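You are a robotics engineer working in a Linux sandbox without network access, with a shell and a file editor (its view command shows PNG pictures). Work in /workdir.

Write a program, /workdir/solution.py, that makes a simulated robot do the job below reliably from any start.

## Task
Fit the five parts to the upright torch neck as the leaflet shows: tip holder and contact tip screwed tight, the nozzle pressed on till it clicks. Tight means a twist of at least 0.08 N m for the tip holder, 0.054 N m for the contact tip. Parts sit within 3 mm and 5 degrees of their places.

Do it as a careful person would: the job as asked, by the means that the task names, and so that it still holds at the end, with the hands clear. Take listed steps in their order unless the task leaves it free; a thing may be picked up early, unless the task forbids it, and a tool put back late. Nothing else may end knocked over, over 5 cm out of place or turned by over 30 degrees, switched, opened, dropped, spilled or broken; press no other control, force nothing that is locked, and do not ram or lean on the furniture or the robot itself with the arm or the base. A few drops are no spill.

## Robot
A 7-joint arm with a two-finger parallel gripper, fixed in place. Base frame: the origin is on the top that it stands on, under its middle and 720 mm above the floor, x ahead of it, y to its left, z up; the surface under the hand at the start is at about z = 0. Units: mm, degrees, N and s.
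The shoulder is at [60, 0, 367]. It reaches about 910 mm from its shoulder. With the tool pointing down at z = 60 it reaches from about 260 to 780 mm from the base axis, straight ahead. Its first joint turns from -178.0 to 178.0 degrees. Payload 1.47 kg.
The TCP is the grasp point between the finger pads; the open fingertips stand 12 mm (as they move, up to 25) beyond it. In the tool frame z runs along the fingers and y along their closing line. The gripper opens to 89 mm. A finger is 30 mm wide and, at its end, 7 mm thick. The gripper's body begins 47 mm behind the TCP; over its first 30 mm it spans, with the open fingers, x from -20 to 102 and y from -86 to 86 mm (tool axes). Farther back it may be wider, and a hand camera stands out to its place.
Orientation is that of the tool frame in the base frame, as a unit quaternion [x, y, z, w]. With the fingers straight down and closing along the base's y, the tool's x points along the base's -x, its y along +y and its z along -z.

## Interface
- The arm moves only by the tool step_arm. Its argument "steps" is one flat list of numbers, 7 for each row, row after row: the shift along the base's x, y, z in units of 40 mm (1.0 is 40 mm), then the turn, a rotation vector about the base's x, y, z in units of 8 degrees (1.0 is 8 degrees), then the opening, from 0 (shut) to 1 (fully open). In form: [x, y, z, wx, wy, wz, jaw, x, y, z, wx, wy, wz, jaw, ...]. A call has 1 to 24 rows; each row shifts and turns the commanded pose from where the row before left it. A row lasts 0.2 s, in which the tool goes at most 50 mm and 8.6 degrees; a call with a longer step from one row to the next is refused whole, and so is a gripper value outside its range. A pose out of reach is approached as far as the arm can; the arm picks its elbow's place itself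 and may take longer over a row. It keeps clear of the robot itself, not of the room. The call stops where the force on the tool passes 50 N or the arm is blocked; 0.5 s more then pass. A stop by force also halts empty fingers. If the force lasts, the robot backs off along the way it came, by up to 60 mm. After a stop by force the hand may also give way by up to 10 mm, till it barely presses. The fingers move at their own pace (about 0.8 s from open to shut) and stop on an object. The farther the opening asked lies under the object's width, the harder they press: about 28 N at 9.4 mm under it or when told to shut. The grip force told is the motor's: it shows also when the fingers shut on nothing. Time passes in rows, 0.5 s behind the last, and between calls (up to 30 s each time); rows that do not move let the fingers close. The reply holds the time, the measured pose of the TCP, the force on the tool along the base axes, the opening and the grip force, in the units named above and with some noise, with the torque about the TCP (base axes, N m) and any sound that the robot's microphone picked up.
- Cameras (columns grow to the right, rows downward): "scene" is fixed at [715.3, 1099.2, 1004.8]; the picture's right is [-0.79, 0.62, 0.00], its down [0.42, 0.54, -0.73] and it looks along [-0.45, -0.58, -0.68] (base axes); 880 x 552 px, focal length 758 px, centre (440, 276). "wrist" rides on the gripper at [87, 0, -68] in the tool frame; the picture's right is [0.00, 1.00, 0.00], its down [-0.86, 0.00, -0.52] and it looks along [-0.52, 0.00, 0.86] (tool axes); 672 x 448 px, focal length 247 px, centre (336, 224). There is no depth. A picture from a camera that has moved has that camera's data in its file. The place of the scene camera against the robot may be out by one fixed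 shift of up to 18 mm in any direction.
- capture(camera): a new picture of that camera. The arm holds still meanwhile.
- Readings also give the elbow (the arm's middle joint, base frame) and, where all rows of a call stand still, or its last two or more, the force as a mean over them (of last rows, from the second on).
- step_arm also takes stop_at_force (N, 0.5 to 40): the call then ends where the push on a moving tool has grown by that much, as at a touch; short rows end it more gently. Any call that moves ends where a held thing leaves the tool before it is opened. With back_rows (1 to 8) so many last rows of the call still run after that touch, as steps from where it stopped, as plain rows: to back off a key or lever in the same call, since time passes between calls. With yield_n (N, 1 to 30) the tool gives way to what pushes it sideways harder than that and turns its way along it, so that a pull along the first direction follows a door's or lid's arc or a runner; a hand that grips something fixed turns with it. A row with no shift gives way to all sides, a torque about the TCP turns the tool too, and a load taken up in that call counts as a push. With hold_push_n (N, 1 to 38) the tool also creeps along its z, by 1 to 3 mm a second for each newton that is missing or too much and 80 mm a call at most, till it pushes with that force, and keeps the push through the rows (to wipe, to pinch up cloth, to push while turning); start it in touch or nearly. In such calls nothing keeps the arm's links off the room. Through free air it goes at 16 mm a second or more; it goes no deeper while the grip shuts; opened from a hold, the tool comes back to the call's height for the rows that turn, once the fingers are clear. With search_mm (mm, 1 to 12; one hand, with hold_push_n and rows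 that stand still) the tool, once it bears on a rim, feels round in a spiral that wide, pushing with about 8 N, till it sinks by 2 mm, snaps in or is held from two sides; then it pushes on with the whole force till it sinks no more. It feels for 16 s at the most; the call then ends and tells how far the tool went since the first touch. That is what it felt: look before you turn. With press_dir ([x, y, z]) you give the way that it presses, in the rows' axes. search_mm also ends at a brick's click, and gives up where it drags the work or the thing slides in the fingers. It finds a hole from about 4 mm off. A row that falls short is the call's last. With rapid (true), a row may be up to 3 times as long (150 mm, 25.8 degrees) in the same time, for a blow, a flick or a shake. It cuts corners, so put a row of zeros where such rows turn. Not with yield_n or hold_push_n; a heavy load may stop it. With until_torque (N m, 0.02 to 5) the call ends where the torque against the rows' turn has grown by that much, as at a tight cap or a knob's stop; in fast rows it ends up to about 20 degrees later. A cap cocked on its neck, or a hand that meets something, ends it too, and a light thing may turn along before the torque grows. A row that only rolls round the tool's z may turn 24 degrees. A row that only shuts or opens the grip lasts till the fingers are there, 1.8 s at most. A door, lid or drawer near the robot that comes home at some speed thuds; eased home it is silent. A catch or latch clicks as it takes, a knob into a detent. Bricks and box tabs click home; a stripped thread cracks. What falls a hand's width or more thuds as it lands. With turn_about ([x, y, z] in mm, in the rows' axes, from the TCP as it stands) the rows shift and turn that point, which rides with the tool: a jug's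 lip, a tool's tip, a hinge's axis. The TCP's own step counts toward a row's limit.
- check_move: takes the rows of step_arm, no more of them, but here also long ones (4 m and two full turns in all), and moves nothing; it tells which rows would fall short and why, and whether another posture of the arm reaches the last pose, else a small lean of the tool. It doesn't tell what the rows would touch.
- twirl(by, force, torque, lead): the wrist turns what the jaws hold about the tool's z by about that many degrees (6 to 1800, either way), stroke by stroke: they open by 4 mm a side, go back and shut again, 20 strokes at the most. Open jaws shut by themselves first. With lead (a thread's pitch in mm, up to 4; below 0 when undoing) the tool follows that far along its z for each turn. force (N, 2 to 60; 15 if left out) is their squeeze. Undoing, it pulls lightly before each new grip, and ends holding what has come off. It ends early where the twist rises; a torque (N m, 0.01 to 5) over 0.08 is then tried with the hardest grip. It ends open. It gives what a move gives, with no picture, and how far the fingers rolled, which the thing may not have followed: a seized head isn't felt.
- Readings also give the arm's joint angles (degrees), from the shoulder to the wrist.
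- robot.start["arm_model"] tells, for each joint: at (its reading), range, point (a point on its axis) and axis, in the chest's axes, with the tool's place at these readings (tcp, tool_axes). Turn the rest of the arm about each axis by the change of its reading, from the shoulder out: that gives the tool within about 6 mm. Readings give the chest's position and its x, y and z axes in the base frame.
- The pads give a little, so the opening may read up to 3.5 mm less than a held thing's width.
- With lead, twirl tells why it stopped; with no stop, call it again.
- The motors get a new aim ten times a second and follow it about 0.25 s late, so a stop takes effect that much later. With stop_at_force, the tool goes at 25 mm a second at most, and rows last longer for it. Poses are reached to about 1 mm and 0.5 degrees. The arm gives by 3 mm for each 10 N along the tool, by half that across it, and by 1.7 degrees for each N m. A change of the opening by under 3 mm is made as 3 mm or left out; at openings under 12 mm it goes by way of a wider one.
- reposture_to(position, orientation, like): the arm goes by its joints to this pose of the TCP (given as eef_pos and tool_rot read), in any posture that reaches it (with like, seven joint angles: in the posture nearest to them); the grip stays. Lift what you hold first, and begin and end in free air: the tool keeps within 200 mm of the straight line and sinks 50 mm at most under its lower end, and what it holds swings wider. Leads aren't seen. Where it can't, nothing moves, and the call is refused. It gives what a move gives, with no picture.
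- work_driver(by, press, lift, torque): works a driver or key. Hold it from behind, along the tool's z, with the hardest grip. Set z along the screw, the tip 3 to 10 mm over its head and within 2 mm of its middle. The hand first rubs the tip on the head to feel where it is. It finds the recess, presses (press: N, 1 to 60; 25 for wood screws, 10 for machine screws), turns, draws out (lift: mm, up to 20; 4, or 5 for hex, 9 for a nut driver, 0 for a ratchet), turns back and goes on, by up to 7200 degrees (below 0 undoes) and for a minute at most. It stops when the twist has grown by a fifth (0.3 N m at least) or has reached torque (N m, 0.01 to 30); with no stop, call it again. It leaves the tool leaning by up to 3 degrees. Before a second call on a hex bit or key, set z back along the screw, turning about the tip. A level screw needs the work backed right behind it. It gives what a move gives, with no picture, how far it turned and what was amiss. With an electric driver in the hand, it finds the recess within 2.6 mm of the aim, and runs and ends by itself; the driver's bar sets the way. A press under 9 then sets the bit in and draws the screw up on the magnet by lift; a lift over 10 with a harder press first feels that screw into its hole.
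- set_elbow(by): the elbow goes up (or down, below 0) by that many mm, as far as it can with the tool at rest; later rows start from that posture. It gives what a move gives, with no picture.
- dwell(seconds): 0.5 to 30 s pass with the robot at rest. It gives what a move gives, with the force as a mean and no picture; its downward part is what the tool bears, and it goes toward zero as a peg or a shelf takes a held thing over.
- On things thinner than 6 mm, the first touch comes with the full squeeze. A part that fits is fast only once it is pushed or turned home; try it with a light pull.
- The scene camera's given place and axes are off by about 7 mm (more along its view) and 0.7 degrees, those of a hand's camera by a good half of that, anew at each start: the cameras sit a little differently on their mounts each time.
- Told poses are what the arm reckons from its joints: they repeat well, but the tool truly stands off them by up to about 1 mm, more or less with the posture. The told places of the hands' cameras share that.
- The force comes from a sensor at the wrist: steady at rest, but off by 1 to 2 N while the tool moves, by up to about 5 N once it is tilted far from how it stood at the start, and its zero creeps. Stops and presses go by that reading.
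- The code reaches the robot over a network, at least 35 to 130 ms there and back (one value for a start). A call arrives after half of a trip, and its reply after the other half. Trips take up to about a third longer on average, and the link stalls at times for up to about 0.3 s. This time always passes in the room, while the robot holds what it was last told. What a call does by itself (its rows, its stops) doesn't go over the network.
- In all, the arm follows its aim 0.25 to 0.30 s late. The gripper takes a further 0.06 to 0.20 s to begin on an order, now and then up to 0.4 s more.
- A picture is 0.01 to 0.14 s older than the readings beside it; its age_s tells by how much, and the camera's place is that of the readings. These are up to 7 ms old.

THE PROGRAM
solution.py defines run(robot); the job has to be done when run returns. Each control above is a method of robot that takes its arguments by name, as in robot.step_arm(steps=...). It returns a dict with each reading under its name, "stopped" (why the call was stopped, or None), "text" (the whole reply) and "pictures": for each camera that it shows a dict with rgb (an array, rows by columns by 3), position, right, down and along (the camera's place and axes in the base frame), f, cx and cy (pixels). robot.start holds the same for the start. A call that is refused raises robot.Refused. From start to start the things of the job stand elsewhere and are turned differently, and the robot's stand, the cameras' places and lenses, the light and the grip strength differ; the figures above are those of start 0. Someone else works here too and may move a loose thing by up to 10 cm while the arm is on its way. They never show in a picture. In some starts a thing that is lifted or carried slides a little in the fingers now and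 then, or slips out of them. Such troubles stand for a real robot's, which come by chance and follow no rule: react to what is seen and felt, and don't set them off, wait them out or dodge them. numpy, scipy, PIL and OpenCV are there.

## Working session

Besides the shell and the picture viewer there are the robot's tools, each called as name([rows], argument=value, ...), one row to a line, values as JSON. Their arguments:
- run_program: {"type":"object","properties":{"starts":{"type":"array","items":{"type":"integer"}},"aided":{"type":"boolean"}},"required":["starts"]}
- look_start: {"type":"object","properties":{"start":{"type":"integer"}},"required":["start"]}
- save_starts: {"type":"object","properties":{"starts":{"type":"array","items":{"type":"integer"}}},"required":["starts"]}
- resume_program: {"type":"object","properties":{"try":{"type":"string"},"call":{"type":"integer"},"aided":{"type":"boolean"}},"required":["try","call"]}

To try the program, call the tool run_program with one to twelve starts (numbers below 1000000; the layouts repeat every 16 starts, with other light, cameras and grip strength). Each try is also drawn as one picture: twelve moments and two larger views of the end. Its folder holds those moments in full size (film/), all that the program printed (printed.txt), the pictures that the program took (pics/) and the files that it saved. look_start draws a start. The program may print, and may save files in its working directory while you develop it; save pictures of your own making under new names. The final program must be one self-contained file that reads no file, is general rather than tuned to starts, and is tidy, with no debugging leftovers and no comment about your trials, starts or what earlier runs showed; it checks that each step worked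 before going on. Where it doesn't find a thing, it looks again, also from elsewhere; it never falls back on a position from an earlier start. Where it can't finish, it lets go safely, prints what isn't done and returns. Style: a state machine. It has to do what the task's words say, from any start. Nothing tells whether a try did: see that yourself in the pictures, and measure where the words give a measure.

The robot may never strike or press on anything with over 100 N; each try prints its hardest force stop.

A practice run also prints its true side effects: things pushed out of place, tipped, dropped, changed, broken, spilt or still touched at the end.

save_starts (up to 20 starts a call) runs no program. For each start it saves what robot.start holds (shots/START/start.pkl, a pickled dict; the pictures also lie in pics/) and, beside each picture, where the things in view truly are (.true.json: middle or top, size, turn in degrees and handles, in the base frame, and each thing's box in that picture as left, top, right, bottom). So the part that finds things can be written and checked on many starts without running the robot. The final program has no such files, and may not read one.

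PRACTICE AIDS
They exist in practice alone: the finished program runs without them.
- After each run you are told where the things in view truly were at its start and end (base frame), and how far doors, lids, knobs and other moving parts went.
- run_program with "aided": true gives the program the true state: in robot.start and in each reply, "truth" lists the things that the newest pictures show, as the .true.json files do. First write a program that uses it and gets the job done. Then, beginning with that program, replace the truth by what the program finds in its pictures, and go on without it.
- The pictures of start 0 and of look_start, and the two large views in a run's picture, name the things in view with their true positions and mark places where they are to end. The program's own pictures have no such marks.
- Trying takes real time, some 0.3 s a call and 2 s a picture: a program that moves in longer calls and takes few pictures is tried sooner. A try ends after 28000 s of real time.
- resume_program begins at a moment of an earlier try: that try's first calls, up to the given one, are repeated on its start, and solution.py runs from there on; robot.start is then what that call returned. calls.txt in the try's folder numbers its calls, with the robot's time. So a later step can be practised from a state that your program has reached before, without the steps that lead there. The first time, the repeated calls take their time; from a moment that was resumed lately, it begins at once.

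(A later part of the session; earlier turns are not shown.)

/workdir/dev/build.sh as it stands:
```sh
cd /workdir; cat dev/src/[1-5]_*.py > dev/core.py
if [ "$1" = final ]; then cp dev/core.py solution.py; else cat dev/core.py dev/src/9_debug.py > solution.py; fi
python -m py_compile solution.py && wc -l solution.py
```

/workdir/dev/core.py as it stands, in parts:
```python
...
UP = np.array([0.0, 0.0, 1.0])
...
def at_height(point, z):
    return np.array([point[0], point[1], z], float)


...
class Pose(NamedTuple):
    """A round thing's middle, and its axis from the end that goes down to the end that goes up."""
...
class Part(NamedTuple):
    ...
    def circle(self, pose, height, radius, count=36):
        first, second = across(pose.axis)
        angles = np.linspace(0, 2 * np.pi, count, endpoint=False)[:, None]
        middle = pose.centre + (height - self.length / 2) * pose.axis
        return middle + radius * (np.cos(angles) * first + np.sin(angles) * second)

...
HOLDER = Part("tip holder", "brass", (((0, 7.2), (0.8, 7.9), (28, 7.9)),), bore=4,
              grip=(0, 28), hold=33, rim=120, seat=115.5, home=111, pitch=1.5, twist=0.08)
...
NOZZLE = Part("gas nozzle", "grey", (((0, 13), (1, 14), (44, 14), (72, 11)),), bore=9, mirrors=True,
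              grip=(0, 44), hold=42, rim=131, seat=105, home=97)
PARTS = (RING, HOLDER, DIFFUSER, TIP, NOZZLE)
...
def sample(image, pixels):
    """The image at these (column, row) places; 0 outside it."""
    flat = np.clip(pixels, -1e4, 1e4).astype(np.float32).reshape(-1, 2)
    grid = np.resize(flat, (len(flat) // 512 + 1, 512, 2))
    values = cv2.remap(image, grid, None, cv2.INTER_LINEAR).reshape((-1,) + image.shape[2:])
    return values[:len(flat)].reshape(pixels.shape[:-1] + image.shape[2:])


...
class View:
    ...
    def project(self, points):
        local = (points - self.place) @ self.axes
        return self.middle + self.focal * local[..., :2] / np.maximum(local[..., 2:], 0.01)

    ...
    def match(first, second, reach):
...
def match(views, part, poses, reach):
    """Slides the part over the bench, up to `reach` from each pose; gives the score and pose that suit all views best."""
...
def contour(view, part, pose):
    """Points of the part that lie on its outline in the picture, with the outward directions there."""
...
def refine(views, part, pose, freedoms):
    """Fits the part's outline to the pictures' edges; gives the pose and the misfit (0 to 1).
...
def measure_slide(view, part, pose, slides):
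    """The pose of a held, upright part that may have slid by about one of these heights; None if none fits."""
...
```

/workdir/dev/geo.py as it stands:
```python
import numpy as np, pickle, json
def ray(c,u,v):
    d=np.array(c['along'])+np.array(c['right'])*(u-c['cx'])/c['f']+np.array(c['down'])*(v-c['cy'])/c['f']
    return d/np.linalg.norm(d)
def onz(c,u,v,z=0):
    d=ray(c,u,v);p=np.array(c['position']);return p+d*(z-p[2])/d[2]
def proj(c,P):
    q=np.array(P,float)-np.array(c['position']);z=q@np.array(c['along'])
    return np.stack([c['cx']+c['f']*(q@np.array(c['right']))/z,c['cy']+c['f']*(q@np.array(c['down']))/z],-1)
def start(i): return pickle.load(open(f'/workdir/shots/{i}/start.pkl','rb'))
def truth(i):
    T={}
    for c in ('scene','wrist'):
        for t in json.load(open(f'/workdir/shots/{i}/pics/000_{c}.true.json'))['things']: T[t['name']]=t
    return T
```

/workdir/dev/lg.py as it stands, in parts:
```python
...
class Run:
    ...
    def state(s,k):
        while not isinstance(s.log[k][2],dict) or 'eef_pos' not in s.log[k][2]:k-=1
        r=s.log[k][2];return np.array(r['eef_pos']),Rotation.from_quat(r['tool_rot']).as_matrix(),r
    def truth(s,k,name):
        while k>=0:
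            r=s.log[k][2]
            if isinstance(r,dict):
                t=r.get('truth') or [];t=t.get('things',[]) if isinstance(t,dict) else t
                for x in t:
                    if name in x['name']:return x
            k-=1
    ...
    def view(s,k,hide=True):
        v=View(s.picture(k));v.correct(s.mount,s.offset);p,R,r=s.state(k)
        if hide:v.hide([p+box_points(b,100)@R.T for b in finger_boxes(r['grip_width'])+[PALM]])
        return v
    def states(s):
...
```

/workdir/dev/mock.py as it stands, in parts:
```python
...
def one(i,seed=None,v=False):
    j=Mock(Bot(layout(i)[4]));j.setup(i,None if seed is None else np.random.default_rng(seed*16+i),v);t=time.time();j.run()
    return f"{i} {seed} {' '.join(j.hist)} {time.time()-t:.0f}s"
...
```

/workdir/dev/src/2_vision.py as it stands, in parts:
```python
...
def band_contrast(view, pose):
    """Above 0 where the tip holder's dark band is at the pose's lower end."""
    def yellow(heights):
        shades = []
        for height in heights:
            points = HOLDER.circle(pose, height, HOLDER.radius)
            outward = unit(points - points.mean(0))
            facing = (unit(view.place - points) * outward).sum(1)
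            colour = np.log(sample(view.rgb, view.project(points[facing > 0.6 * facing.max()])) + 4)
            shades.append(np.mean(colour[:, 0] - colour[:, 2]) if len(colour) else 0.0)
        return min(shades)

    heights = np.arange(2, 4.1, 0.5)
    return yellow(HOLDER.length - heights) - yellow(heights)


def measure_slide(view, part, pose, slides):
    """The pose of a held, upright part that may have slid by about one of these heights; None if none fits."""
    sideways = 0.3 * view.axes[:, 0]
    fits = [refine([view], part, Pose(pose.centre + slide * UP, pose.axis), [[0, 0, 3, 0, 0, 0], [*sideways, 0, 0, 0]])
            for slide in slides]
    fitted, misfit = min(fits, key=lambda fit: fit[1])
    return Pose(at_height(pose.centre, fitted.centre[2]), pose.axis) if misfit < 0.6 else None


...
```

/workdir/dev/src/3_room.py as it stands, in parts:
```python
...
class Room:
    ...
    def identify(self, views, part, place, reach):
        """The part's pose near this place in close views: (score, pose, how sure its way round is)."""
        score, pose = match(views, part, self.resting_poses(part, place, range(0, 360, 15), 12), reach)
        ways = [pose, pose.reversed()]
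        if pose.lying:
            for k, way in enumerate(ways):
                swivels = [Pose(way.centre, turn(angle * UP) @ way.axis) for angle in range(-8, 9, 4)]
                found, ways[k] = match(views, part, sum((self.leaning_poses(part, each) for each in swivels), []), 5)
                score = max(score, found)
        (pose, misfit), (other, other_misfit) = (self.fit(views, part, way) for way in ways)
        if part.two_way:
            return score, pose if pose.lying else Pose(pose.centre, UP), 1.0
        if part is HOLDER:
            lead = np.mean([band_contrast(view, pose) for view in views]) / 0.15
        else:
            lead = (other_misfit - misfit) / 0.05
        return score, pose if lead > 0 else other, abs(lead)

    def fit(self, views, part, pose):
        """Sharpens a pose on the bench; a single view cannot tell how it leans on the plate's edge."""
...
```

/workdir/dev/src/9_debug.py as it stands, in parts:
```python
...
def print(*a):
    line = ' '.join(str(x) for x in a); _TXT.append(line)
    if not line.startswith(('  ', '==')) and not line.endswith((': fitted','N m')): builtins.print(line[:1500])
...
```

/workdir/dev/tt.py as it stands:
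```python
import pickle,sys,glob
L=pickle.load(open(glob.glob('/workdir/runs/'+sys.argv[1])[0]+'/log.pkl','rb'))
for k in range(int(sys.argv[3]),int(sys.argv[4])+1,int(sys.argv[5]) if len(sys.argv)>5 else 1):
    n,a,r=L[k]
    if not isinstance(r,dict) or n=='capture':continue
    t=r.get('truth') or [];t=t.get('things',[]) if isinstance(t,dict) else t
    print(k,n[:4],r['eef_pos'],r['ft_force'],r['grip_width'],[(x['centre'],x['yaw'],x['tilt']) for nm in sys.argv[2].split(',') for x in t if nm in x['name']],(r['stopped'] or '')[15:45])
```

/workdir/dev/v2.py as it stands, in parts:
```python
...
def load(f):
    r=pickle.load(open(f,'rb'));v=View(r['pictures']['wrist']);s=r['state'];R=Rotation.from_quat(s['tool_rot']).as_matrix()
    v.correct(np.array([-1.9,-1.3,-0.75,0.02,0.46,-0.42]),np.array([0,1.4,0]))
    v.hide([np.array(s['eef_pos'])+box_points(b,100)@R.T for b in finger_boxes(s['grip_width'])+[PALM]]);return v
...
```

```bash
cd /workdir/dev; python tt.py 031_start2 nozzle 440 470 2>&1 | cut -c1-160; grep -n "\[44[0-9]\]\|\[45[0-9]\]\|\[46[0-9]\]\|^==" ../runs/031_start2/debug.txt | sed -n '/\[44[0-9]\]/,/\[469\]/p' | grep "==" | cut -c1-150; python - <<'E'
import pickle
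L=pickle.load(open('/workdir/runs/031_start2/log.pkl','rb'))
for k in range(455,470):
    if isinstance(L[k][2],dict) and L[k][2].get('stopped'): print(k,L[k][2]['stopped'])
E
python tt.py 031_start4 holder 222 272 2>&1 | cut -c1-150
```

```text
440 repo [608.4, 223.2, 79.0] [0.0, 0.1, -1.0] 28.1 [([616.0, 211.0, 76.0], 123.0, 24)] 
441 step [602.3, 299.7, 80.8] [-0.5, -0.3, -0.7] 28.1 [([615.0, 292.0, 83.0], 149.0, 0)] 
442 step [602.0, 299.9, 80.8] [-0.6, -0.2, -0.7] 28.1 [([615.0, 292.0, 83.0], 149.0, 0)] 
443 step [602.6, 299.7, 44.1] [-0.2, 0.2, -0.5] 28.1 [([615.0, 292.0, 46.0], 149.0, 0)] 
444 step [602.8, 299.6, 34.4] [-0.3, 0.2, 0.6] 28.1 [([616.0, 292.0, 36.0], 149.0, 0)] 20: the force on the tool chan
445 step [602.7, 299.7, 34.3] [-0.4, 0.3, 1.0] 28.1 [([615.0, 292.0, 36.0], 149.0, 0)] 5: the force on the tool chang
446 step [602.7, 299.7, 34.3] [-0.7, 0.2, 0.4] 43.9 [([615.0, 292.0, 36.0], 149.0, 0)] 
447 step [602.3, 299.4, 115.7] [-0.1, 0.0, 0.3] 43.9 [([615.0, 292.0, 36.0], 149.0, 0)] 
448 step [602.2, 299.4, 115.2] [-0.2, 0.1, 0.4] 60.0 [([615.0, 292.0, 36.0], 149.0, 0)] 
449 repo [614.9, 292.2, 113.7] [-0.3, -0.1, -0.2] 60.0 [([616.0, 292.0, 36.0], 150.0, 0)] 
450 step [614.7, 292.1, 113.5] [-0.1, 0.1, 0.0] 60.0 [([616.0, 292.0, 36.0], 150.0, 0)] 
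452 repo [615.5, 292.8, 117.0] [0.1, -0.2, 0.2] 60.0 [([616.0, 292.0, 36.0], 150.0, 0)] 
453 step [615.4, 292.8, 116.9] [0.3, -0.3, 0.3] 60.0 [([616.0, 292.0, 36.0], 150.0, 0)] 
455 repo [615.7, 292.1, 112.0] [0.1, -0.2, 0.3] 60.0 [([616.0, 292.0, 36.0], 150.0, 0)] 
456 step [615.7, 292.1, 112.1] [0.1, -0.1, 0.2] 60.0 [([616.0, 292.0, 36.0], 150.0, 0)] 
457 step [615.7, 292.0, 112.1] [-0.1, 0.1, 0.1] 46.0 [([616.0, 292.0, 36.0], 150.0, 0)] 
459 step [614.5, 292.8, 112.2] [-0.3, -0.3, -0.1] 46.0 [([616.0, 292.0, 36.0], 150.0, 0)] 
460 step [614.8, 292.4, 54.8] [0.0, -0.1, 0.4] 46.0 [([616.0, 292.0, 36.0], 150.0, 0)] 
461 step [615.1, 292.4, 49.5] [-0.5, 0.0, 0.5] 46.0 [([616.0, 292.0, 36.0], 150.0, 0)] 
462 step [614.9, 292.6, 42.5] [-0.1, -0.5, 0.4] 46.0 [([616.0, 292.0, 36.0], 150.0, 0)] 
463 step [615.0, 292.6, 42.5] [0.2, -0.5, -0.1] 28.1 [([615.0, 292.0, 36.0], 150.0, 0)] 
464 step [615.1, 292.6, 112.1] [-0.2, -0.3, -0.8] 23.2 [([613.0, 293.0, 59.0], 158.0, 4)] 
465 step [565.9, 289.7, 182.4] [-0.1, -0.4, -0.8] 23.2 [([564.0, 290.0, 129.0], 160.0, 4)] 
466 step [505.1, 275.6, 239.0] [-0.2, -0.1, -0.5] 23.2 [([503.0, 276.0, 186.0], 162.0, 4)] 
467 step [434.5, 252.4, 278.2] [-0.2, -0.2, -0.5] 23.2 [([432.0, 254.0, 225.0], 163.0, 5)] 
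468 step [434.2, 252.0, 237.5] [-0.3, 0.0, -1.2] 23.2 [([432.0, 253.0, 184.0], 164.0, 4)] 
469 step [434.5, 252.2, 238.1] [-0.1, 0.0, -0.9] 23.2 [([433.0, 253.0, 185.0], 164.0, 4)] 
470 step [435.9, 254.0, 229.1] [-1.2, 0.4, 7.9] 23.2 [([433.0, 254.0, 176.0], 164.0, 4)] 
726:== inspect gas nozzle held None truth ([615.0, 292.0, 36.0], 0)
742:== take gas nozzle held None truth ([616.0, 292.0, 36.0], 0)
755:== carry_to_torch gas nozzle held P([-0.14  0.    6.5 ] az0.0 el-90.0) truth ([613.0, 293.0, 59.0], 4)
222 repo [551.1, 258.8, 76.0] [0.0, -0.5, 0.3] 60.1 [([545.0, 253.0, 8.0], -132.0, 90)] 
223 step [551.2, 258.9, 76.2] [-0.1, -0.4, 0.2] 60.1 [([545.0, 253.0, 8.0], -132.0, 90)] 
224 step [551.2, 258.9, 76.1] [0.1, -0.6, 0.4] 44.0 [([545.0, 253.0, 8.0], -132.0, 90)] 
226 step [551.2, 258.9, 76.1] [-0.1, -0.5, 0.4] 44.0 [([545.0, 253.0, 8.0], -132.0, 90)] 
227 step [551.0, 258.6, 32.6] [-0.2, -0.4, 0.5] 44.0 [([545.0, 253.0, 8.0], -132.0, 90)] 
228 step [550.9, 258.9, 24.1] [-1.0, -0.7, 2.4] 44.0 [([545.0, 253.0, 8.0], -132.0, 90)] 
229 step [551.6, 259.1, 25.4] [-1.2, -0.5, 4.3] 27.9 [([545.0, 253.0, 8.0], -132.0, 90)] 
230 step [551.2, 258.7, 73.2] [-0.1, -0.3, -0.1] 27.9 [([545.0, 253.0, 56.0], -132.0, 90)] 
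231 step [549.9, 259.4, 161.9] [-0.2, -0.3, -0.4] 27.9 [([544.0, 253.0, 145.0], -132.0, 90)] 
232 step [583.8, 198.7, 113.0] [-0.4, -0.2, 0.2] 27.9 [([582.0, 190.0, 96.0], -99.0, 90)] 
233 step [604.3, 139.9, 70.1] [-0.3, -0.2, -0.1] 27.9 [([607.0, 132.0, 53.0], -72.0, 90)] 
234 step [604.1, 139.7, 70.0] [-0.1, -0.4, -0.1] 27.9 [([606.0, 132.0, 53.0], -72.0, 90)] 
235 step [603.7, 139.2, 31.8] [0.0, -0.5, -0.2] 27.9 [([606.0, 132.0, 14.0], -72.0, 90)] 
236 step [604.2, 139.4, 25.1] [0.1, -0.4, 0.4] 27.9 [([607.0, 132.0, 8.0], -71.0, 90)] 16: the force on the tool chan
237 step [604.2, 139.4, 25.1] [0.1, -0.4, 0.5] 27.9 [([606.0, 132.0, 8.0], -71.0, 90)] 3: the force on the tool chang
238 step [604.2, 139.4, 25.1] [0.0, -0.4, 0.1] 43.7 [([606.0, 133.0, 8.0], -71.0, 90)] 
239 step [603.5, 139.7, 84.3] [0.1, -0.5, -0.1] 43.7 [([606.0, 133.0, 8.0], -71.0, 90)] 
240 step [603.8, 139.5, 84.5] [0.1, -0.3, 0.4] 59.5 [([606.0, 133.0, 8.0], -71.0, 90)] 
241 repo [606.9, 130.5, 80.4] [0.2, 0.3, 0.1] 59.5 [([606.0, 133.0, 8.0], -71.0, 90)] 
242 step [607.0, 130.0, 80.4] [0.1, -0.3, 0.0] 59.5 [([606.0, 133.0, 8.0], -71.0, 90)] 
244 repo [606.0, 132.6, 79.8] [0.2, -0.4, 0.1] 59.5 [([606.0, 133.0, 8.0], -71.0, 90)] 
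245 step [606.0, 132.6, 79.9] [0.2, -0.5, 0.1] 59.5 [([606.0, 133.0, 8.0], -71.0, 90)] 
247 repo [614.8, 136.3, 75.2] [-0.3, 0.2, 0.3] 59.5 [([606.0, 133.0, 8.0], -71.0, 90)] 
248 step [614.7, 135.0, 74.4] [0.0, -0.4, 0.0] 59.5 [([606.0, 133.0, 8.0], -71.0, 90)] 
249 step [614.8, 135.0, 74.4] [0.0, -0.4, 0.1] 33.5 [([606.0, 133.0, 8.0], -71.0, 90)] 
251 step [614.8, 135.0, 74.4] [0.1, -0.3, 0.0] 33.5 [([606.0, 133.0, 8.0], -71.0, 90)] 
252 step [614.5, 135.4, 35.8] [0.0, -0.3, 0.1] 33.5 [([606.0, 133.0, 8.0], -71.0, 90)] 
253 step [614.9, 135.4, 28.4] [-0.3, -0.3, 0.7] 33.5 [([606.0, 133.0, 8.0], -71.0, 90)] 12: the force on the tool chan
254 step [614.8, 135.4, 28.4] [-0.2, -0.3, 0.7] 33.5 [([606.0, 133.0, 8.0], -71.0, 90)] 2: the force on the tool chang
255 step [614.6, 135.5, 29.6] [-0.1, -0.4, 0.1] 33.5 [([606.0, 133.0, 8.0], -71.0, 90)] 
256 step [614.6, 135.4, 29.5] [0.1, -0.4, 0.1] 16.1 [([606.0, 133.0, 8.0], -72.0, 90)] 
257 step [614.4, 135.5, 74.1] [0.0, -0.3, -0.1] 16.1 [([606.0, 133.0, 53.0], -72.0, 90)] 
258 step [561.4, 174.4, 111.7] [0.1, -0.4, 0.1] 16.1 [([559.0, 161.0, 93.0], -110.0, 76)] 
259 step [537.7, 248.5, 177.1] [0.3, -0.6, 0.0] 16.1 [([548.0, 233.0, 163.0], -155.0, 35)] 
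260 repo [538.3, 249.1, 177.2] [0.0, -0.3, -0.5] 16.1 [([548.0, 234.0, 163.0], -156.0, 35)] 
261 step [503.4, 336.3, 228.3] [0.0, -0.4, 0.0] 16.1 [([522.0, 328.0, 219.0], -144.0, 0)] 
262 step [507.5, 341.8, 142.7] [0.0, -0.3, 0.0] 16.1 [([526.0, 333.0, 134.0], -144.0, 1)] 
263 step [503.5, 336.4, 68.8] [0.0, -0.3, 0.1] 16.1 [([522.0, 328.0, 59.0], -144.0, 0)] 
264 step [503.4, 336.2, 68.8] [-0.1, -0.4, 0.1] 16.1 [([522.0, 328.0, 59.0], -144.0, 0)] 
265 step [503.6, 336.5, 33.0] [0.2, -0.2, 0.7] 16.1 [([523.0, 327.0, 14.0], -145.0, 0)] 15: the force on the tool chan
266 step [503.6, 336.5, 33.0] [-0.3, -0.5, 1.1] 16.1 [([522.0, 327.0, 14.0], -145.0, 0)] 1: the force on the tool chang
267 step [503.6, 336.5, 33.0] [-0.3, -0.6, 0.8] 16.1 [([523.0, 327.0, 14.0], -145.0, 0)] 
268 step [503.2, 336.1, 109.6] [0.1, -0.3, 0.1] 16.1 [([522.0, 327.0, 91.0], -145.0, 0)] 
269 step [553.2, 267.1, 159.4] [0.0, -0.5, -0.2] 16.1 [([570.0, 252.0, 142.0], -167.0, 8)] 
270 step [567.9, 182.1, 206.4] [-0.1, -0.3, -0.2] 16.1 [([578.0, 161.0, 190.0], 166.0, 14)] 
271 step [546.3, 111.4, 242.7] [-0.2, -0.6, 0.2] 0.0 [] 8: the held thing left the too
272 step [546.3, 111.4, 242.7] [-0.1, -0.5, 0.3] 0.0 [] 
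```

```bash
cd /workdir/dev; cat > hi.py <<'E'
from lg import *
import re
out={}
for d in sorted(glob.glob('/workdir/runs/'+sys.argv[1])):
    try:r=Run(os.path.basename(d))
    except Exception as e: continue
    st=None;cur=[]
    for line in open(d+'/debug.txt'):
        m=re.match(r'== (\w+) (.*?) held',line)
        if m:
            if st and len(cur)>2:
                v=np.array(cur);out.setdefault(st,[]).append((v[:,0].max()-max(v[0,0],v[-1,0]),v[:,0].max(),v[-1,1]-v[0,1],abs(v[-1,2:]-v[0,2:]).max()))
            st=m.group(1) if m.group(1) in('roll_over','move_aside','carry_to_torch') else None;cur=[];k0=None
        m=re.match(r'   \[(\d+)\] (step|repo) ',line)
        if 'stepG' in line and st and cur is not None and len(cur)>2:
            v=np.array(cur);out.setdefault(st,[]).append((v[:,0].max()-max(v[0,0],v[-1,0]),v[:,0].max(),v[-1,1]-v[0,1],abs(v[-1,2:]-v[0,2:]).max()));st=None
        if m and st:
            k=int(m.group(1))
            if not cur: rp=r.state(k-1)[2];cur.append([rp['eef_pos'][2],rp['t'],*rp['joint angles']])
            rp=r.log[k][2];cur.append([rp['eef_pos'][2],rp['t'],*rp['joint angles']])
for k,v in out.items():
    v=np.array(v);print(k,len(v));print(' excess',np.percentile(v[:,0],[10,25,50,75,90,100]),'max z',np.percentile(v[:,1],[10,25,50,75,90,100]),'t',np.percentile(v[:,2],[10,50,90,100]),'dq',np.percentile(v[:,3],[10,50,90,100]))
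E
python hi.py '0[23][012]_*'; cat mock.py | head -60
```

```text
carry_to_torch 85
 excess [ 54.2  54.7  55.1  56.1 105.5 264.9] max z [220.4 222.4 241.9 277.1 285.2 425.5] t [ 8.9  9.6 12.8 30.8] dq [ 20.   35.8  60.5 156. ]
move_aside 44
 excess [  0.    0.   17.8  89.  160.  265.9] max z [ 80.3 110.5 123.8 231.2 304.2 376. ] t [ 4.   7.9 13.5 34.1] dq [ 13.7  36.6  80.2 139.6]
roll_over 59
 excess [ 37.9  89.6 156.7 160.8 247.4 250.5] max z [126.3 169.8 231.9 261.9 322.5 330.9] t [13.8 17.3 23.3 30.8] dq [106.6 176.  230.3 316.3]
"""Planning-only mock: truth geometry, kinematic arm."""
import sys,time,pickle,os;sys.path.insert(0,'/workdir/dev')
from core import *
import core
from geo import start,truth
np.set_printoptions(precision=1,suppress=True,linewidth=200)
def layout(i):
    f=f'/workdir/dev/lay{i}.pkl'
    if os.path.exists(f): return pickle.load(open(f,'rb'))
    s=start(i);v=View(s['pictures']['scene']);neck=spot_neck(v)[1];plate=fit_plate([v],neck);neck=at_height(plate,0)
    L=fit_leaflet([v],neck);T=truth(i)
    if 'leaflet' in T:
        c=np.array(T['leaflet']['centre']);h=T['leaflet']['yaw']+90
        if level(h)@(neck-c)<0:h+=180
        L=np.array([c[0],c[1],h])
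    r=(neck,plate,L,T,{k:s[k] for k in s if k!='pictures'});pickle.dump(r,open(f,'wb'));return r
class Bot:
    class Refused(Exception):pass
    def __init__(s,st): s.start=st;s.q=np.array(st['joint angles'],float);s.w=89.;p,f=forward(s.q[None]);s.p,s.R=p[0,7],f[0,7];s.t=0
    def rep(s,stopped=None): return dict(eef_pos=s.p,tool_rot=Rotation.from_matrix(s.R).as_quat(),grip_width=s.w,stopped=stopped,text='',**{'joint angles':s.q})
    def step_arm(s,steps,**k):
        for r in np.reshape(steps,(-1,7)):
            s.p=s.p+r[:3]*40;s.R=turn(r[3:6]*8)@s.R;s.w=r[6]*89 if r[6] else s.w
            if r[:6].any():
                q,ok=inverse(s.p[None],s.R[None],s.q[None]);s.q=q[0]
                if not ok[0] or abs(s.q[6])>175: return s.rep(f'IK {s.p} {s.q}')
        return s.rep()
    def reposture_to(s,position,orientation,like):
        s.p=np.array(position);s.R=Rotation.from_quat(orientation).as_matrix();s.q=np.array(like);return s.rep()
class Mock(Job):
    def setup(s,i,rng=None,verbose=False):
        neck,plate,L,T,_=layout(i);r=s.room;r.neck,r.plate,r.leaflet=neck,plate,L;s.calibrated=True;s.v=verbose;s.hist=[]
        s.true={p.name:Pose(np.array(T[p.name]['centre'],float),UP if T[p.name]['tilt']==0 else level(T[p.name]['yaw']-90)) for p in PARTS}
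        front=unit((neck-SHOULDER)*[1,1,0]) if L is None else level(L[2])
        if rng is not None:
            for p in PARTS:
                for _ in range(50):
                    o=s.true[p.name];c=o.centre+rng.uniform(0,100)*level(rng.uniform(0,360))*(rng.random()<.5)
                    n=Pose(c,o.axis if not o.lying else level(rng.uniform(0,360)))
                    pts=np.concatenate(p.solids(n,8));pts=np.r_[pts,[n.centre]]
                    if r.distance(pts).min()>6 and np.linalg.norm((c-SHOULDER)[:2])<770 and all(np.linalg.norm(c-s.true[x.name].centre)>(p.length+x.length)/2+15 for x in PARTS if x is not p):
                        s.true[p.name]=n;break
        s.paint()
    def paint(s):
        r=s.room;r.forget_loose_things();r.filled[:]=False
        r.filled[:,0:4,0:4]=True
        if not hasattr(s,'far'): s.far=(np.linalg.norm(r.cells-r.neck,axis=2)>400)|(r.distance(r.cells+2*UP)<0)
        r.filled[:,s.far]=True
        for p in s.to_fit:
            o=s.true[p.name]
            for k in np.linspace(-p.length/2+p.radius*.7,p.length/2-p.radius*.7,15) if o.lying else [0]:
                m=np.linalg.norm((r.cells-o.centre-k*o.axis)[...,:2],axis=2)<p.radius+3
                for l,(h,_) in zip(r.filled,r.LAYERS):
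                    if h<2*o.centre[2]+4:l[m]=True
        r.fields=None
    def look(s): return None
    def note(s,*a):
        s.hist.append(a[0])
        if s.v:print('   ',*a)
    def search(s):
```

```bash
cd /workdir/dev; python - <<'E'
import pickle,glob,collections
c=collections.Counter();s=collections.Counter()
import re
for d in sorted(glob.glob('/workdir/runs/0[23][012]_*')):
    try:L=pickle.load(open(d+'/log.pkl','rb'))
    except: continue
    for n,a,r in L:
        if isinstance(r,dict):
            for k in r:
                if k in('heard','sound','sounds'): c[(k,re.sub(r'[\d.]+','#',str(r[k])))]+=1
            if r.get('stopped'): s[(n,re.sub(r'[-\d.]+','#',r['stopped'])[:170])]+=1
for k,v in c.items():print(v,k)
for k,v in s.items():print(v,k)
print(list(L[50][2].keys()))
E
cat > slidechk.py <<'E'
from lg import *
import re
P={p.name:p for p in PARTS}
for d in sorted(glob.glob('/workdir/runs/'+sys.argv[1])):
    try:r=Run(os.path.basename(d))
    except Exception as e: continue
    for st,part,caps in r.states():
        if st!='slip_on':continue
        for k in caps:
            p=P[part];pos,R,rep=r.state(k);t=r.truth(k,part.split()[-1] if 'contact' not in part else 'contact');v=r.view(k)
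            nom=Pose(pos+(p.length/2-p.hold)*UP,UP);nom=Pose(at_height(r.neck,nom.centre[2]),UP);out=[]
            for off in (0,0.22*p.length):
                q=Pose(nom.centre+off*UP,UP)
                for sl in (range(-6,7,2),np.arange(4,-4-p.length/3,-2)):
                    m=measure_slide(v,p,q,sl);out.append(np.nan if m is None else m.centre[2]-t['centre'][2])
            if not abs(out[1])<1.2 or not abs(out[3])<1.2: print(os.path.basename(d),k,part,'true slide',round(t['centre'][2]-nom.centre[2],1),t['tilt'],np.array(out))
            else: print('.',end='')
E
python slidechk.py '0[23][012]_*'
```

```text
7 ('heard', 'thud')
19 ('heard', 'snap')
4 ('heard', 'pop')
532 ('step_arm', "stopped in row #: the force on the tool changed by as much as was asked; the commanded pose now lies on the row's line, as far along as the tool got")
21 ('step_arm', 'stopped in row #: the held thing left the tool; the commanded pose is now the measured one')
32 ('twirl', 'the twist at the wrist rose to the torque asked for')
22 ('step_arm', 'stopped in row #: it sank and bears again, or is held from two sides; the commanded pose is now the measured one')
5 ('step_arm', 'stopped in row #: the force on the tool passed its limit at # N (the readings are from after the stop); the commanded pose is now the measured one')
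2 ('twirl', 'the grip shut on nothing')
10 ('twirl', 'the jaws are shut, and hold nothing')
['stopped', 'text', 't', 'eef_pos', 'tool_rot', 'ft_force', 'moment', 'grip_width', 'grip_force', 'joint angles', 'elbow', "joints allow a turn about the tool's z of", 'chest position', 'chest axes', 'truth', 'pictures']
020_start1 61 insulating ring true slide 1.7 0 [-1.3 -1.3 -1.3 -1.3]
...020_start1 457 gas nozzle true slide -0.4 0 [-0.4 -0.4 17.  17. ]
....020_start6 379 gas nozzle true slide -0.5 0 [-0.3 -0.3 17.2 17.2]
020_start6 388 gas nozzle true slide -0.8 6 [ 1.3  1.3 21.4  1.3]
........022_start10 194 gas diffuser true slide 1.5 0 [-1.5 -1.5 -1.4 -1.4]
.022_start10 374 gas nozzle true slide -0.4 0 [ 0.2  0.2 18.3 18.3]
....022_start11 391 gas nozzle true slide -0.4 0 [ 0.   0.  17.9 17.9]
022_start12 65 insulating ring true slide 0.9 0 [-1.3 -1.3 -1.3 -1.3]
...022_start12 358 gas nozzle true slide 0.2 0 [-1.5 -1.5 16.9 -0.8]
.....022_start14 62 insulating ring true slide 0.6 0 [-1.3 -1.3 -1.3 -1.3]
...022_start14 529 gas nozzle true slide -0.3 0 [-2. -2. 17. 17.]
.........022_start9 401 gas nozzle true slide -0.7 0 [ 0.2  0.2 17.8 17.8]
........031_start3 571 tip holder true slide 1.3 0 [-1.3 -1.3 -1.3 -1.3]
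......031_start4 325 tip holder true slide -1.0 178 [-1.5 -1.5  nan -2.1]
....031_start4 860 gas nozzle true slide -8.7 3 [15.6 -4.3 16.1 15.6]
031_start4 874 gas nozzle true slide -8.9 4 [ 0.6  0.6 16.5 16.3]
031_start4 890 gas nozzle true slide -7.6 4 [11.1 -0.4 18.1 18.1]
....031_start5 434 gas nozzle true slide -0.9 0 [ 0.3  0.3 17.4 17.4]
..........
```

```bash
cd /workdir/dev; python - <<'E'
from lg import *
ims=[]
for name,k in (('020_start1',457),('022_start10',374),('031_start4',860)):
    r=Run(name);v=r.view(k);pos,R,rep=r.state(k);t=r.truth(k,'nozzle')
    im=cv2.resize(v.rgb[120:420,200:470].astype(np.uint8),None,fx=2,fy=2,interpolation=cv2.INTER_CUBIC)
    pts,_=contour(v,NOZZLE,Pose(np.array(t['centre'],float),UP))
    px=v.project(pts);seen=sample(v.seen,px)>0.9
    for p,s in zip(px,seen): cv2.circle(im,tuple(((p+.5-[200,120])*2).astype(int).tolist()),1,(255,0,0) if s else (0,0,255),-1)
    ims.append(im)
    print([ (int(s),round(refine([v],NOZZLE,Pose(np.array(t['centre'],float)+s*UP,UP),[[0,0,3,0,0,0],[*(0.3*v.axes[:,0]),0,0,0]])[1],2)) for s in range(-8,20,2)])
cv2.imwrite('/workdir/pics/nzhold.png',np.hstack(ims)[...,::-1])
E
```

```text
[(-8, 0.65), (-6, 0.77), (-4, 0.72), (-2, 0.33), (0, 0.33), (2, 0.76), (4, 0.82), (6, 0.77), (8, 0.75), (10, 0.79), (12, 0.62), (14, 0.65), (16, 0.3), (18, 0.29)]
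[(-8, 0.7), (-6, 0.73), (-4, 0.67), (-2, 0.32), (0, 0.32), (2, 0.62), (4, 0.77), (6, 0.73), (8, 0.68), (10, 0.8), (12, 0.89), (14, 0.85), (16, 0.24), (18, 0.3)]
[(-8, 0.66), (-6, 0.71), (-4, 0.45), (-2, 0.45), (0, 0.39), (2, 0.42), (4, 0.67), (6, 0.65), (8, 0.75), (10, 0.79), (12, 0.9), (14, 1.0), (16, 0.32), (18, 0.32)]
```

View /workdir/pics/nzhold.png

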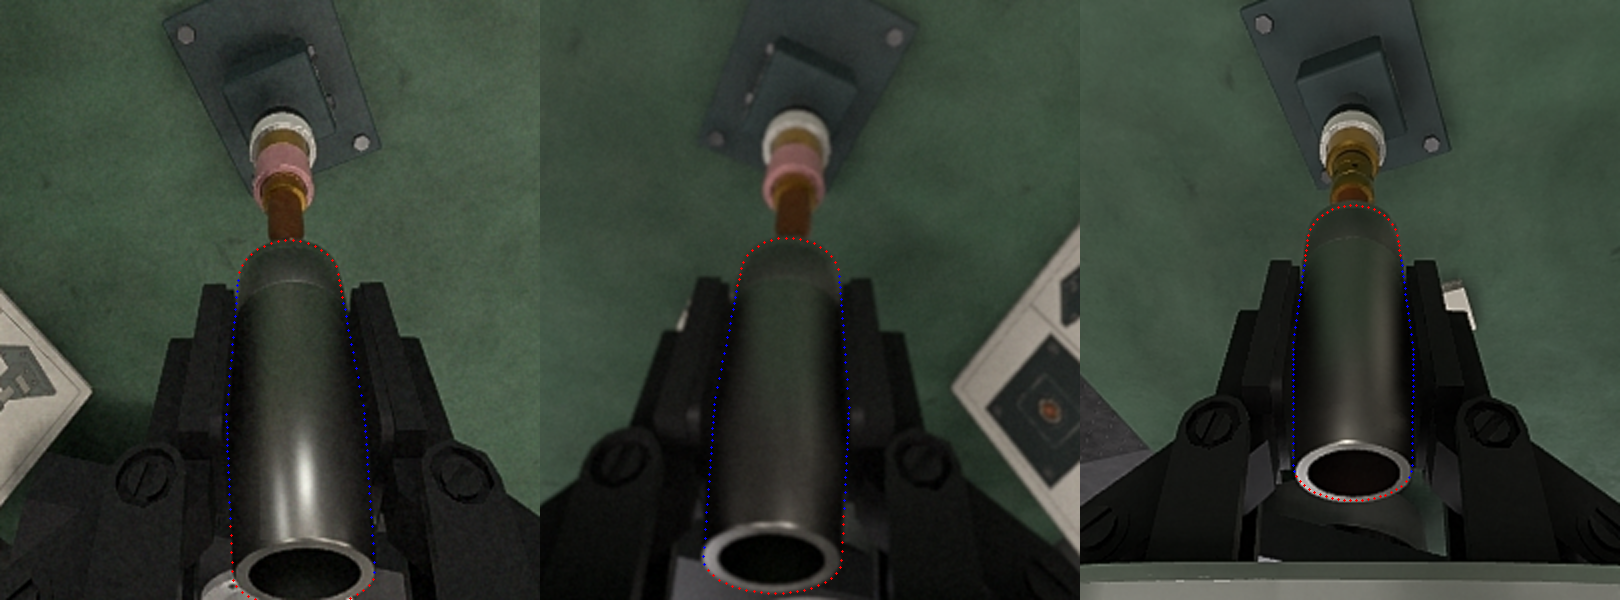

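```bash
cd /workdir/dev; rm -rf src_v2; cp -r src src_v2; python - <<'E'
import re
def sub(f,a,b):
    t=open(f).read();assert t.count(a)==1,(f,a,t.count(a));open(f,'w').write(t.replace(a,b))
# ---- vision
sub('src/2_vision.py','''def measure_slide(view, part, pose, slides):
    """The pose of a held, upright part that may have slid by about one of these heights; None if none fits."""
    sideways = 0.3 * view.axes[:, 0]
    fits = [refine([view], part, Pose(pose.centre + slide * UP, pose.axis), [[0, 0, 3, 0, 0, 0], [*sideways, 0, 0, 0]])
            for slide in slides]
    fitted, misfit = min(fits, key=lambda fit: fit[1])
    return Pose(at_height(pose.centre, fitted.centre[2]), pose.axis) if misfit < 0.6 else None
''','''def mouth_radius(view, pose):
    """Radius of the dark hole in the top of the standing tip holder; the lower end has the wider one."""
    radii, upright = np.arange(2, 7.6, 0.5), Pose(pose.centre, UP)
    rings = np.array([HOLDER.circle(upright, HOLDER.length, radius) for radius in radii])
    light = np.maximum.accumulate(sample(view.rgb, view.project(rings))[..., :2].mean((1, 2)))
    return np.interp((light[0] + light[-1]) / 2, light, radii)


def measure_slide(view, part, pose, slides):
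    """The pose of a held, upright part that may have slid by about one of these heights; None if none fits."""
    freedoms = [[0, 0, 3, 0, 0, 0], [*(0.3 * view.axes[:, 0]), 0, 0, 0]]
    fits = [refine([view], part, Pose(pose.centre + slide * UP, pose.axis), freedoms) for slide in slides]
    fitted, misfit = min(fits, key=lambda fit: fit[1] + 0.008 * fit[0].centre[2])   # a collar looks like a higher end
    return Pose(at_height(pose.centre, fitted.centre[2]), pose.axis) if misfit < 0.6 else None
''')
sub('src/2_vision.py','"""Above 0 where the tip holder\'s dark band is at the pose\'s lower end."""','"""Above 0 where the lying tip holder\'s dark band is at the pose\'s lower end."""')
sub('src/3_room.py','''        if part is HOLDER:
            lead = np.mean([band_contrast(view, pose) for view in views]) / 0.15
''','''        if part is HOLDER and pose.lying:
            lead = np.mean([band_contrast(view, pose) for view in views]) / 0.15
        elif part is HOLDER:
            lead = (4.55 - np.mean([mouth_radius(view, pose) for view in views])) / 0.25
''')
E
cd ..; sh dev/build.sh; cd dev; python slidechk.py '0[23][012]_*'; sed -n 60,140p mock.py
```

```text
1672 solution.py
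020_start1 61 insulating ring true slide 1.7 0 [-1.3 -1.3 -1.3 -1.3]
.........020_start6 388 gas nozzle true slide -0.8 6 [ 1.3  1.3 21.4  1.3]
........022_start10 194 gas diffuser true slide 1.5 0 [-1.5 -1.5 -1.4 -1.4]
022_start10 271 contact tip true slide 1.1 1 [ -0.3 -14.1  -0.3  -0.3]
.....022_start11 391 gas nozzle true slide -0.4 0 [ 0.   0.  17.9 17.9]
022_start12 65 insulating ring true slide 0.9 0 [-1.3 -1.3 -1.3 -1.3]
...022_start12 358 gas nozzle true slide 0.2 0 [-1.5 -1.5 16.9 -0.8]
.....022_start14 62 insulating ring true slide 0.6 0 [-1.3 -1.3 -1.3 -1.3]
..022_start14 359 contact tip true slide -2.5 0 [  0.5 -11.9   nan   0.4]
022_start14 529 gas nozzle true slide -0.3 0 [-2. -2. 17. -2.]
........022_start9 320 contact tip true slide 0.5 0 [ -0.6 -14.5  -0.1  -0.6]
.........031_start3 571 tip holder true slide 1.3 0 [-1.3 -1.3 -1.3 -1.3]
......031_start4 325 tip holder true slide -1.0 178 [-1.5  nan  nan -2.1]
....031_start4 860 gas nozzle true slide -8.7 3 [ 15.6 -11.1  16.1  15.6]
031_start4 874 gas nozzle true slide -8.9 4 [ 0.6 -3.9 16.5  0.6]
..............031_start8 379 contact tip true slide 0.1 0 [ -0.9 -13.5  -0.6  -0.9]
.    def search(s):
        s.room.filled=None;n=len(s.tour(s.room.neck,250,50,lambda:0));s.paint()
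        if n<4:s.note(f'tour{n}')
        s.leads=[s.true[s.part.name]];return s.inspect
    def inspect(s):
        s.paint();s.arm.jaws(s.LOOK_OPENING);pose=s.true[s.part.name];reach=s.viewpoint(pose)
        if reach is None: raise Setback('no viewpoint')
        s.planner.travel(reach);s.arm.line(reach.position);s.pose=pose;s.room.leave_out(s.part,pose);return s.take
    def grasp(s,reach):
        s.planner.travel(reach);s.arm.jaws(reach.opening);s.arm.line(reach.position);s.robot.w=2*s.part.radius;s.arm.jaws(0.)
        s.held=in_hand(s.pose,s.arm.position,s.arm.rotation);s.planner.load=np.concatenate(s.part.solids(s.held,8))
        s.note('g','tilt',round(np.degrees(np.arccos(min(1,-reach.rotation[2,2])))),reach.position,reach.opening,s.arm.joints.round(),s.held);s.arm.rise(reach.approach)
    def set_down(s,options):
        part=s.part;reach=s.planner.choose(options,2*part.radius+16,approach=45,need=6)
        if reach is None: raise Setback('no place')
        s.planner.travel(reach);s.arm.line(reach.position);s.true[part.name]=in_room(s.held,s.arm.position,s.arm.rotation)
        s.note('up' if s.true[part.name].upright else 'aside',s.true[part.name],s.arm.joints.round());s.let_go(reach.opening);s.arm.rise(45+part.length/2);return s.inspect
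    def slip_on(s):
        part=s.part;s.arm.line(s.over_torch(s.arm.aim_rotation,part.seat));s.back_off();s.note('OK|',s.arm.joints.round())
        s.room.torch_top=max(s.room.torch_top,part.home+part.length);s.to_fit.pop(0);s.moves=0;return s.search if s.to_fit else None
    def give_up(s): raise Setback('gave up')
    def run(s):
        st=s.search
        while st:
            try: st=st()
            except Setback as e:
                s.note(f'FAIL[{s.part.name} {st.__name__} {e} {s.true[s.part.name].centre} r{np.linalg.norm((s.true[s.part.name].centre-SHOULDER)[:2]):.0f}]')
                if s.v: raise
                s.held=None;s.planner.load=np.empty((0,3));s.to_fit.pop(0);s.moves=0
                s.robot.__init__(s.robot.start);s.arm.take(s.robot.rep(),True);st=s.search if s.to_fit else None
def one(i,seed=None,v=False):
    j=Mock(Bot(layout(i)[4]));j.setup(i,None if seed is None else np.random.default_rng(seed*16+i),v);t=time.time();j.run()
    return f"{i} {seed} {' '.join(j.hist)} {time.time()-t:.0f}s"
def _one(a):return one(*a)
if __name__=='__main__':
    from multiprocessing import Pool
    seeds=[None] if len(sys.argv)<2 else range(int(sys.argv[1]),int(sys.argv[2]))
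    with Pool(2) as P:
        for r in P.imap(_one,[(i,s) for s in seeds for i in range(16)]):
            if seeds==[None] or 'FAIL' in r or r.count('aside')>3:print(r,flush=True)
```

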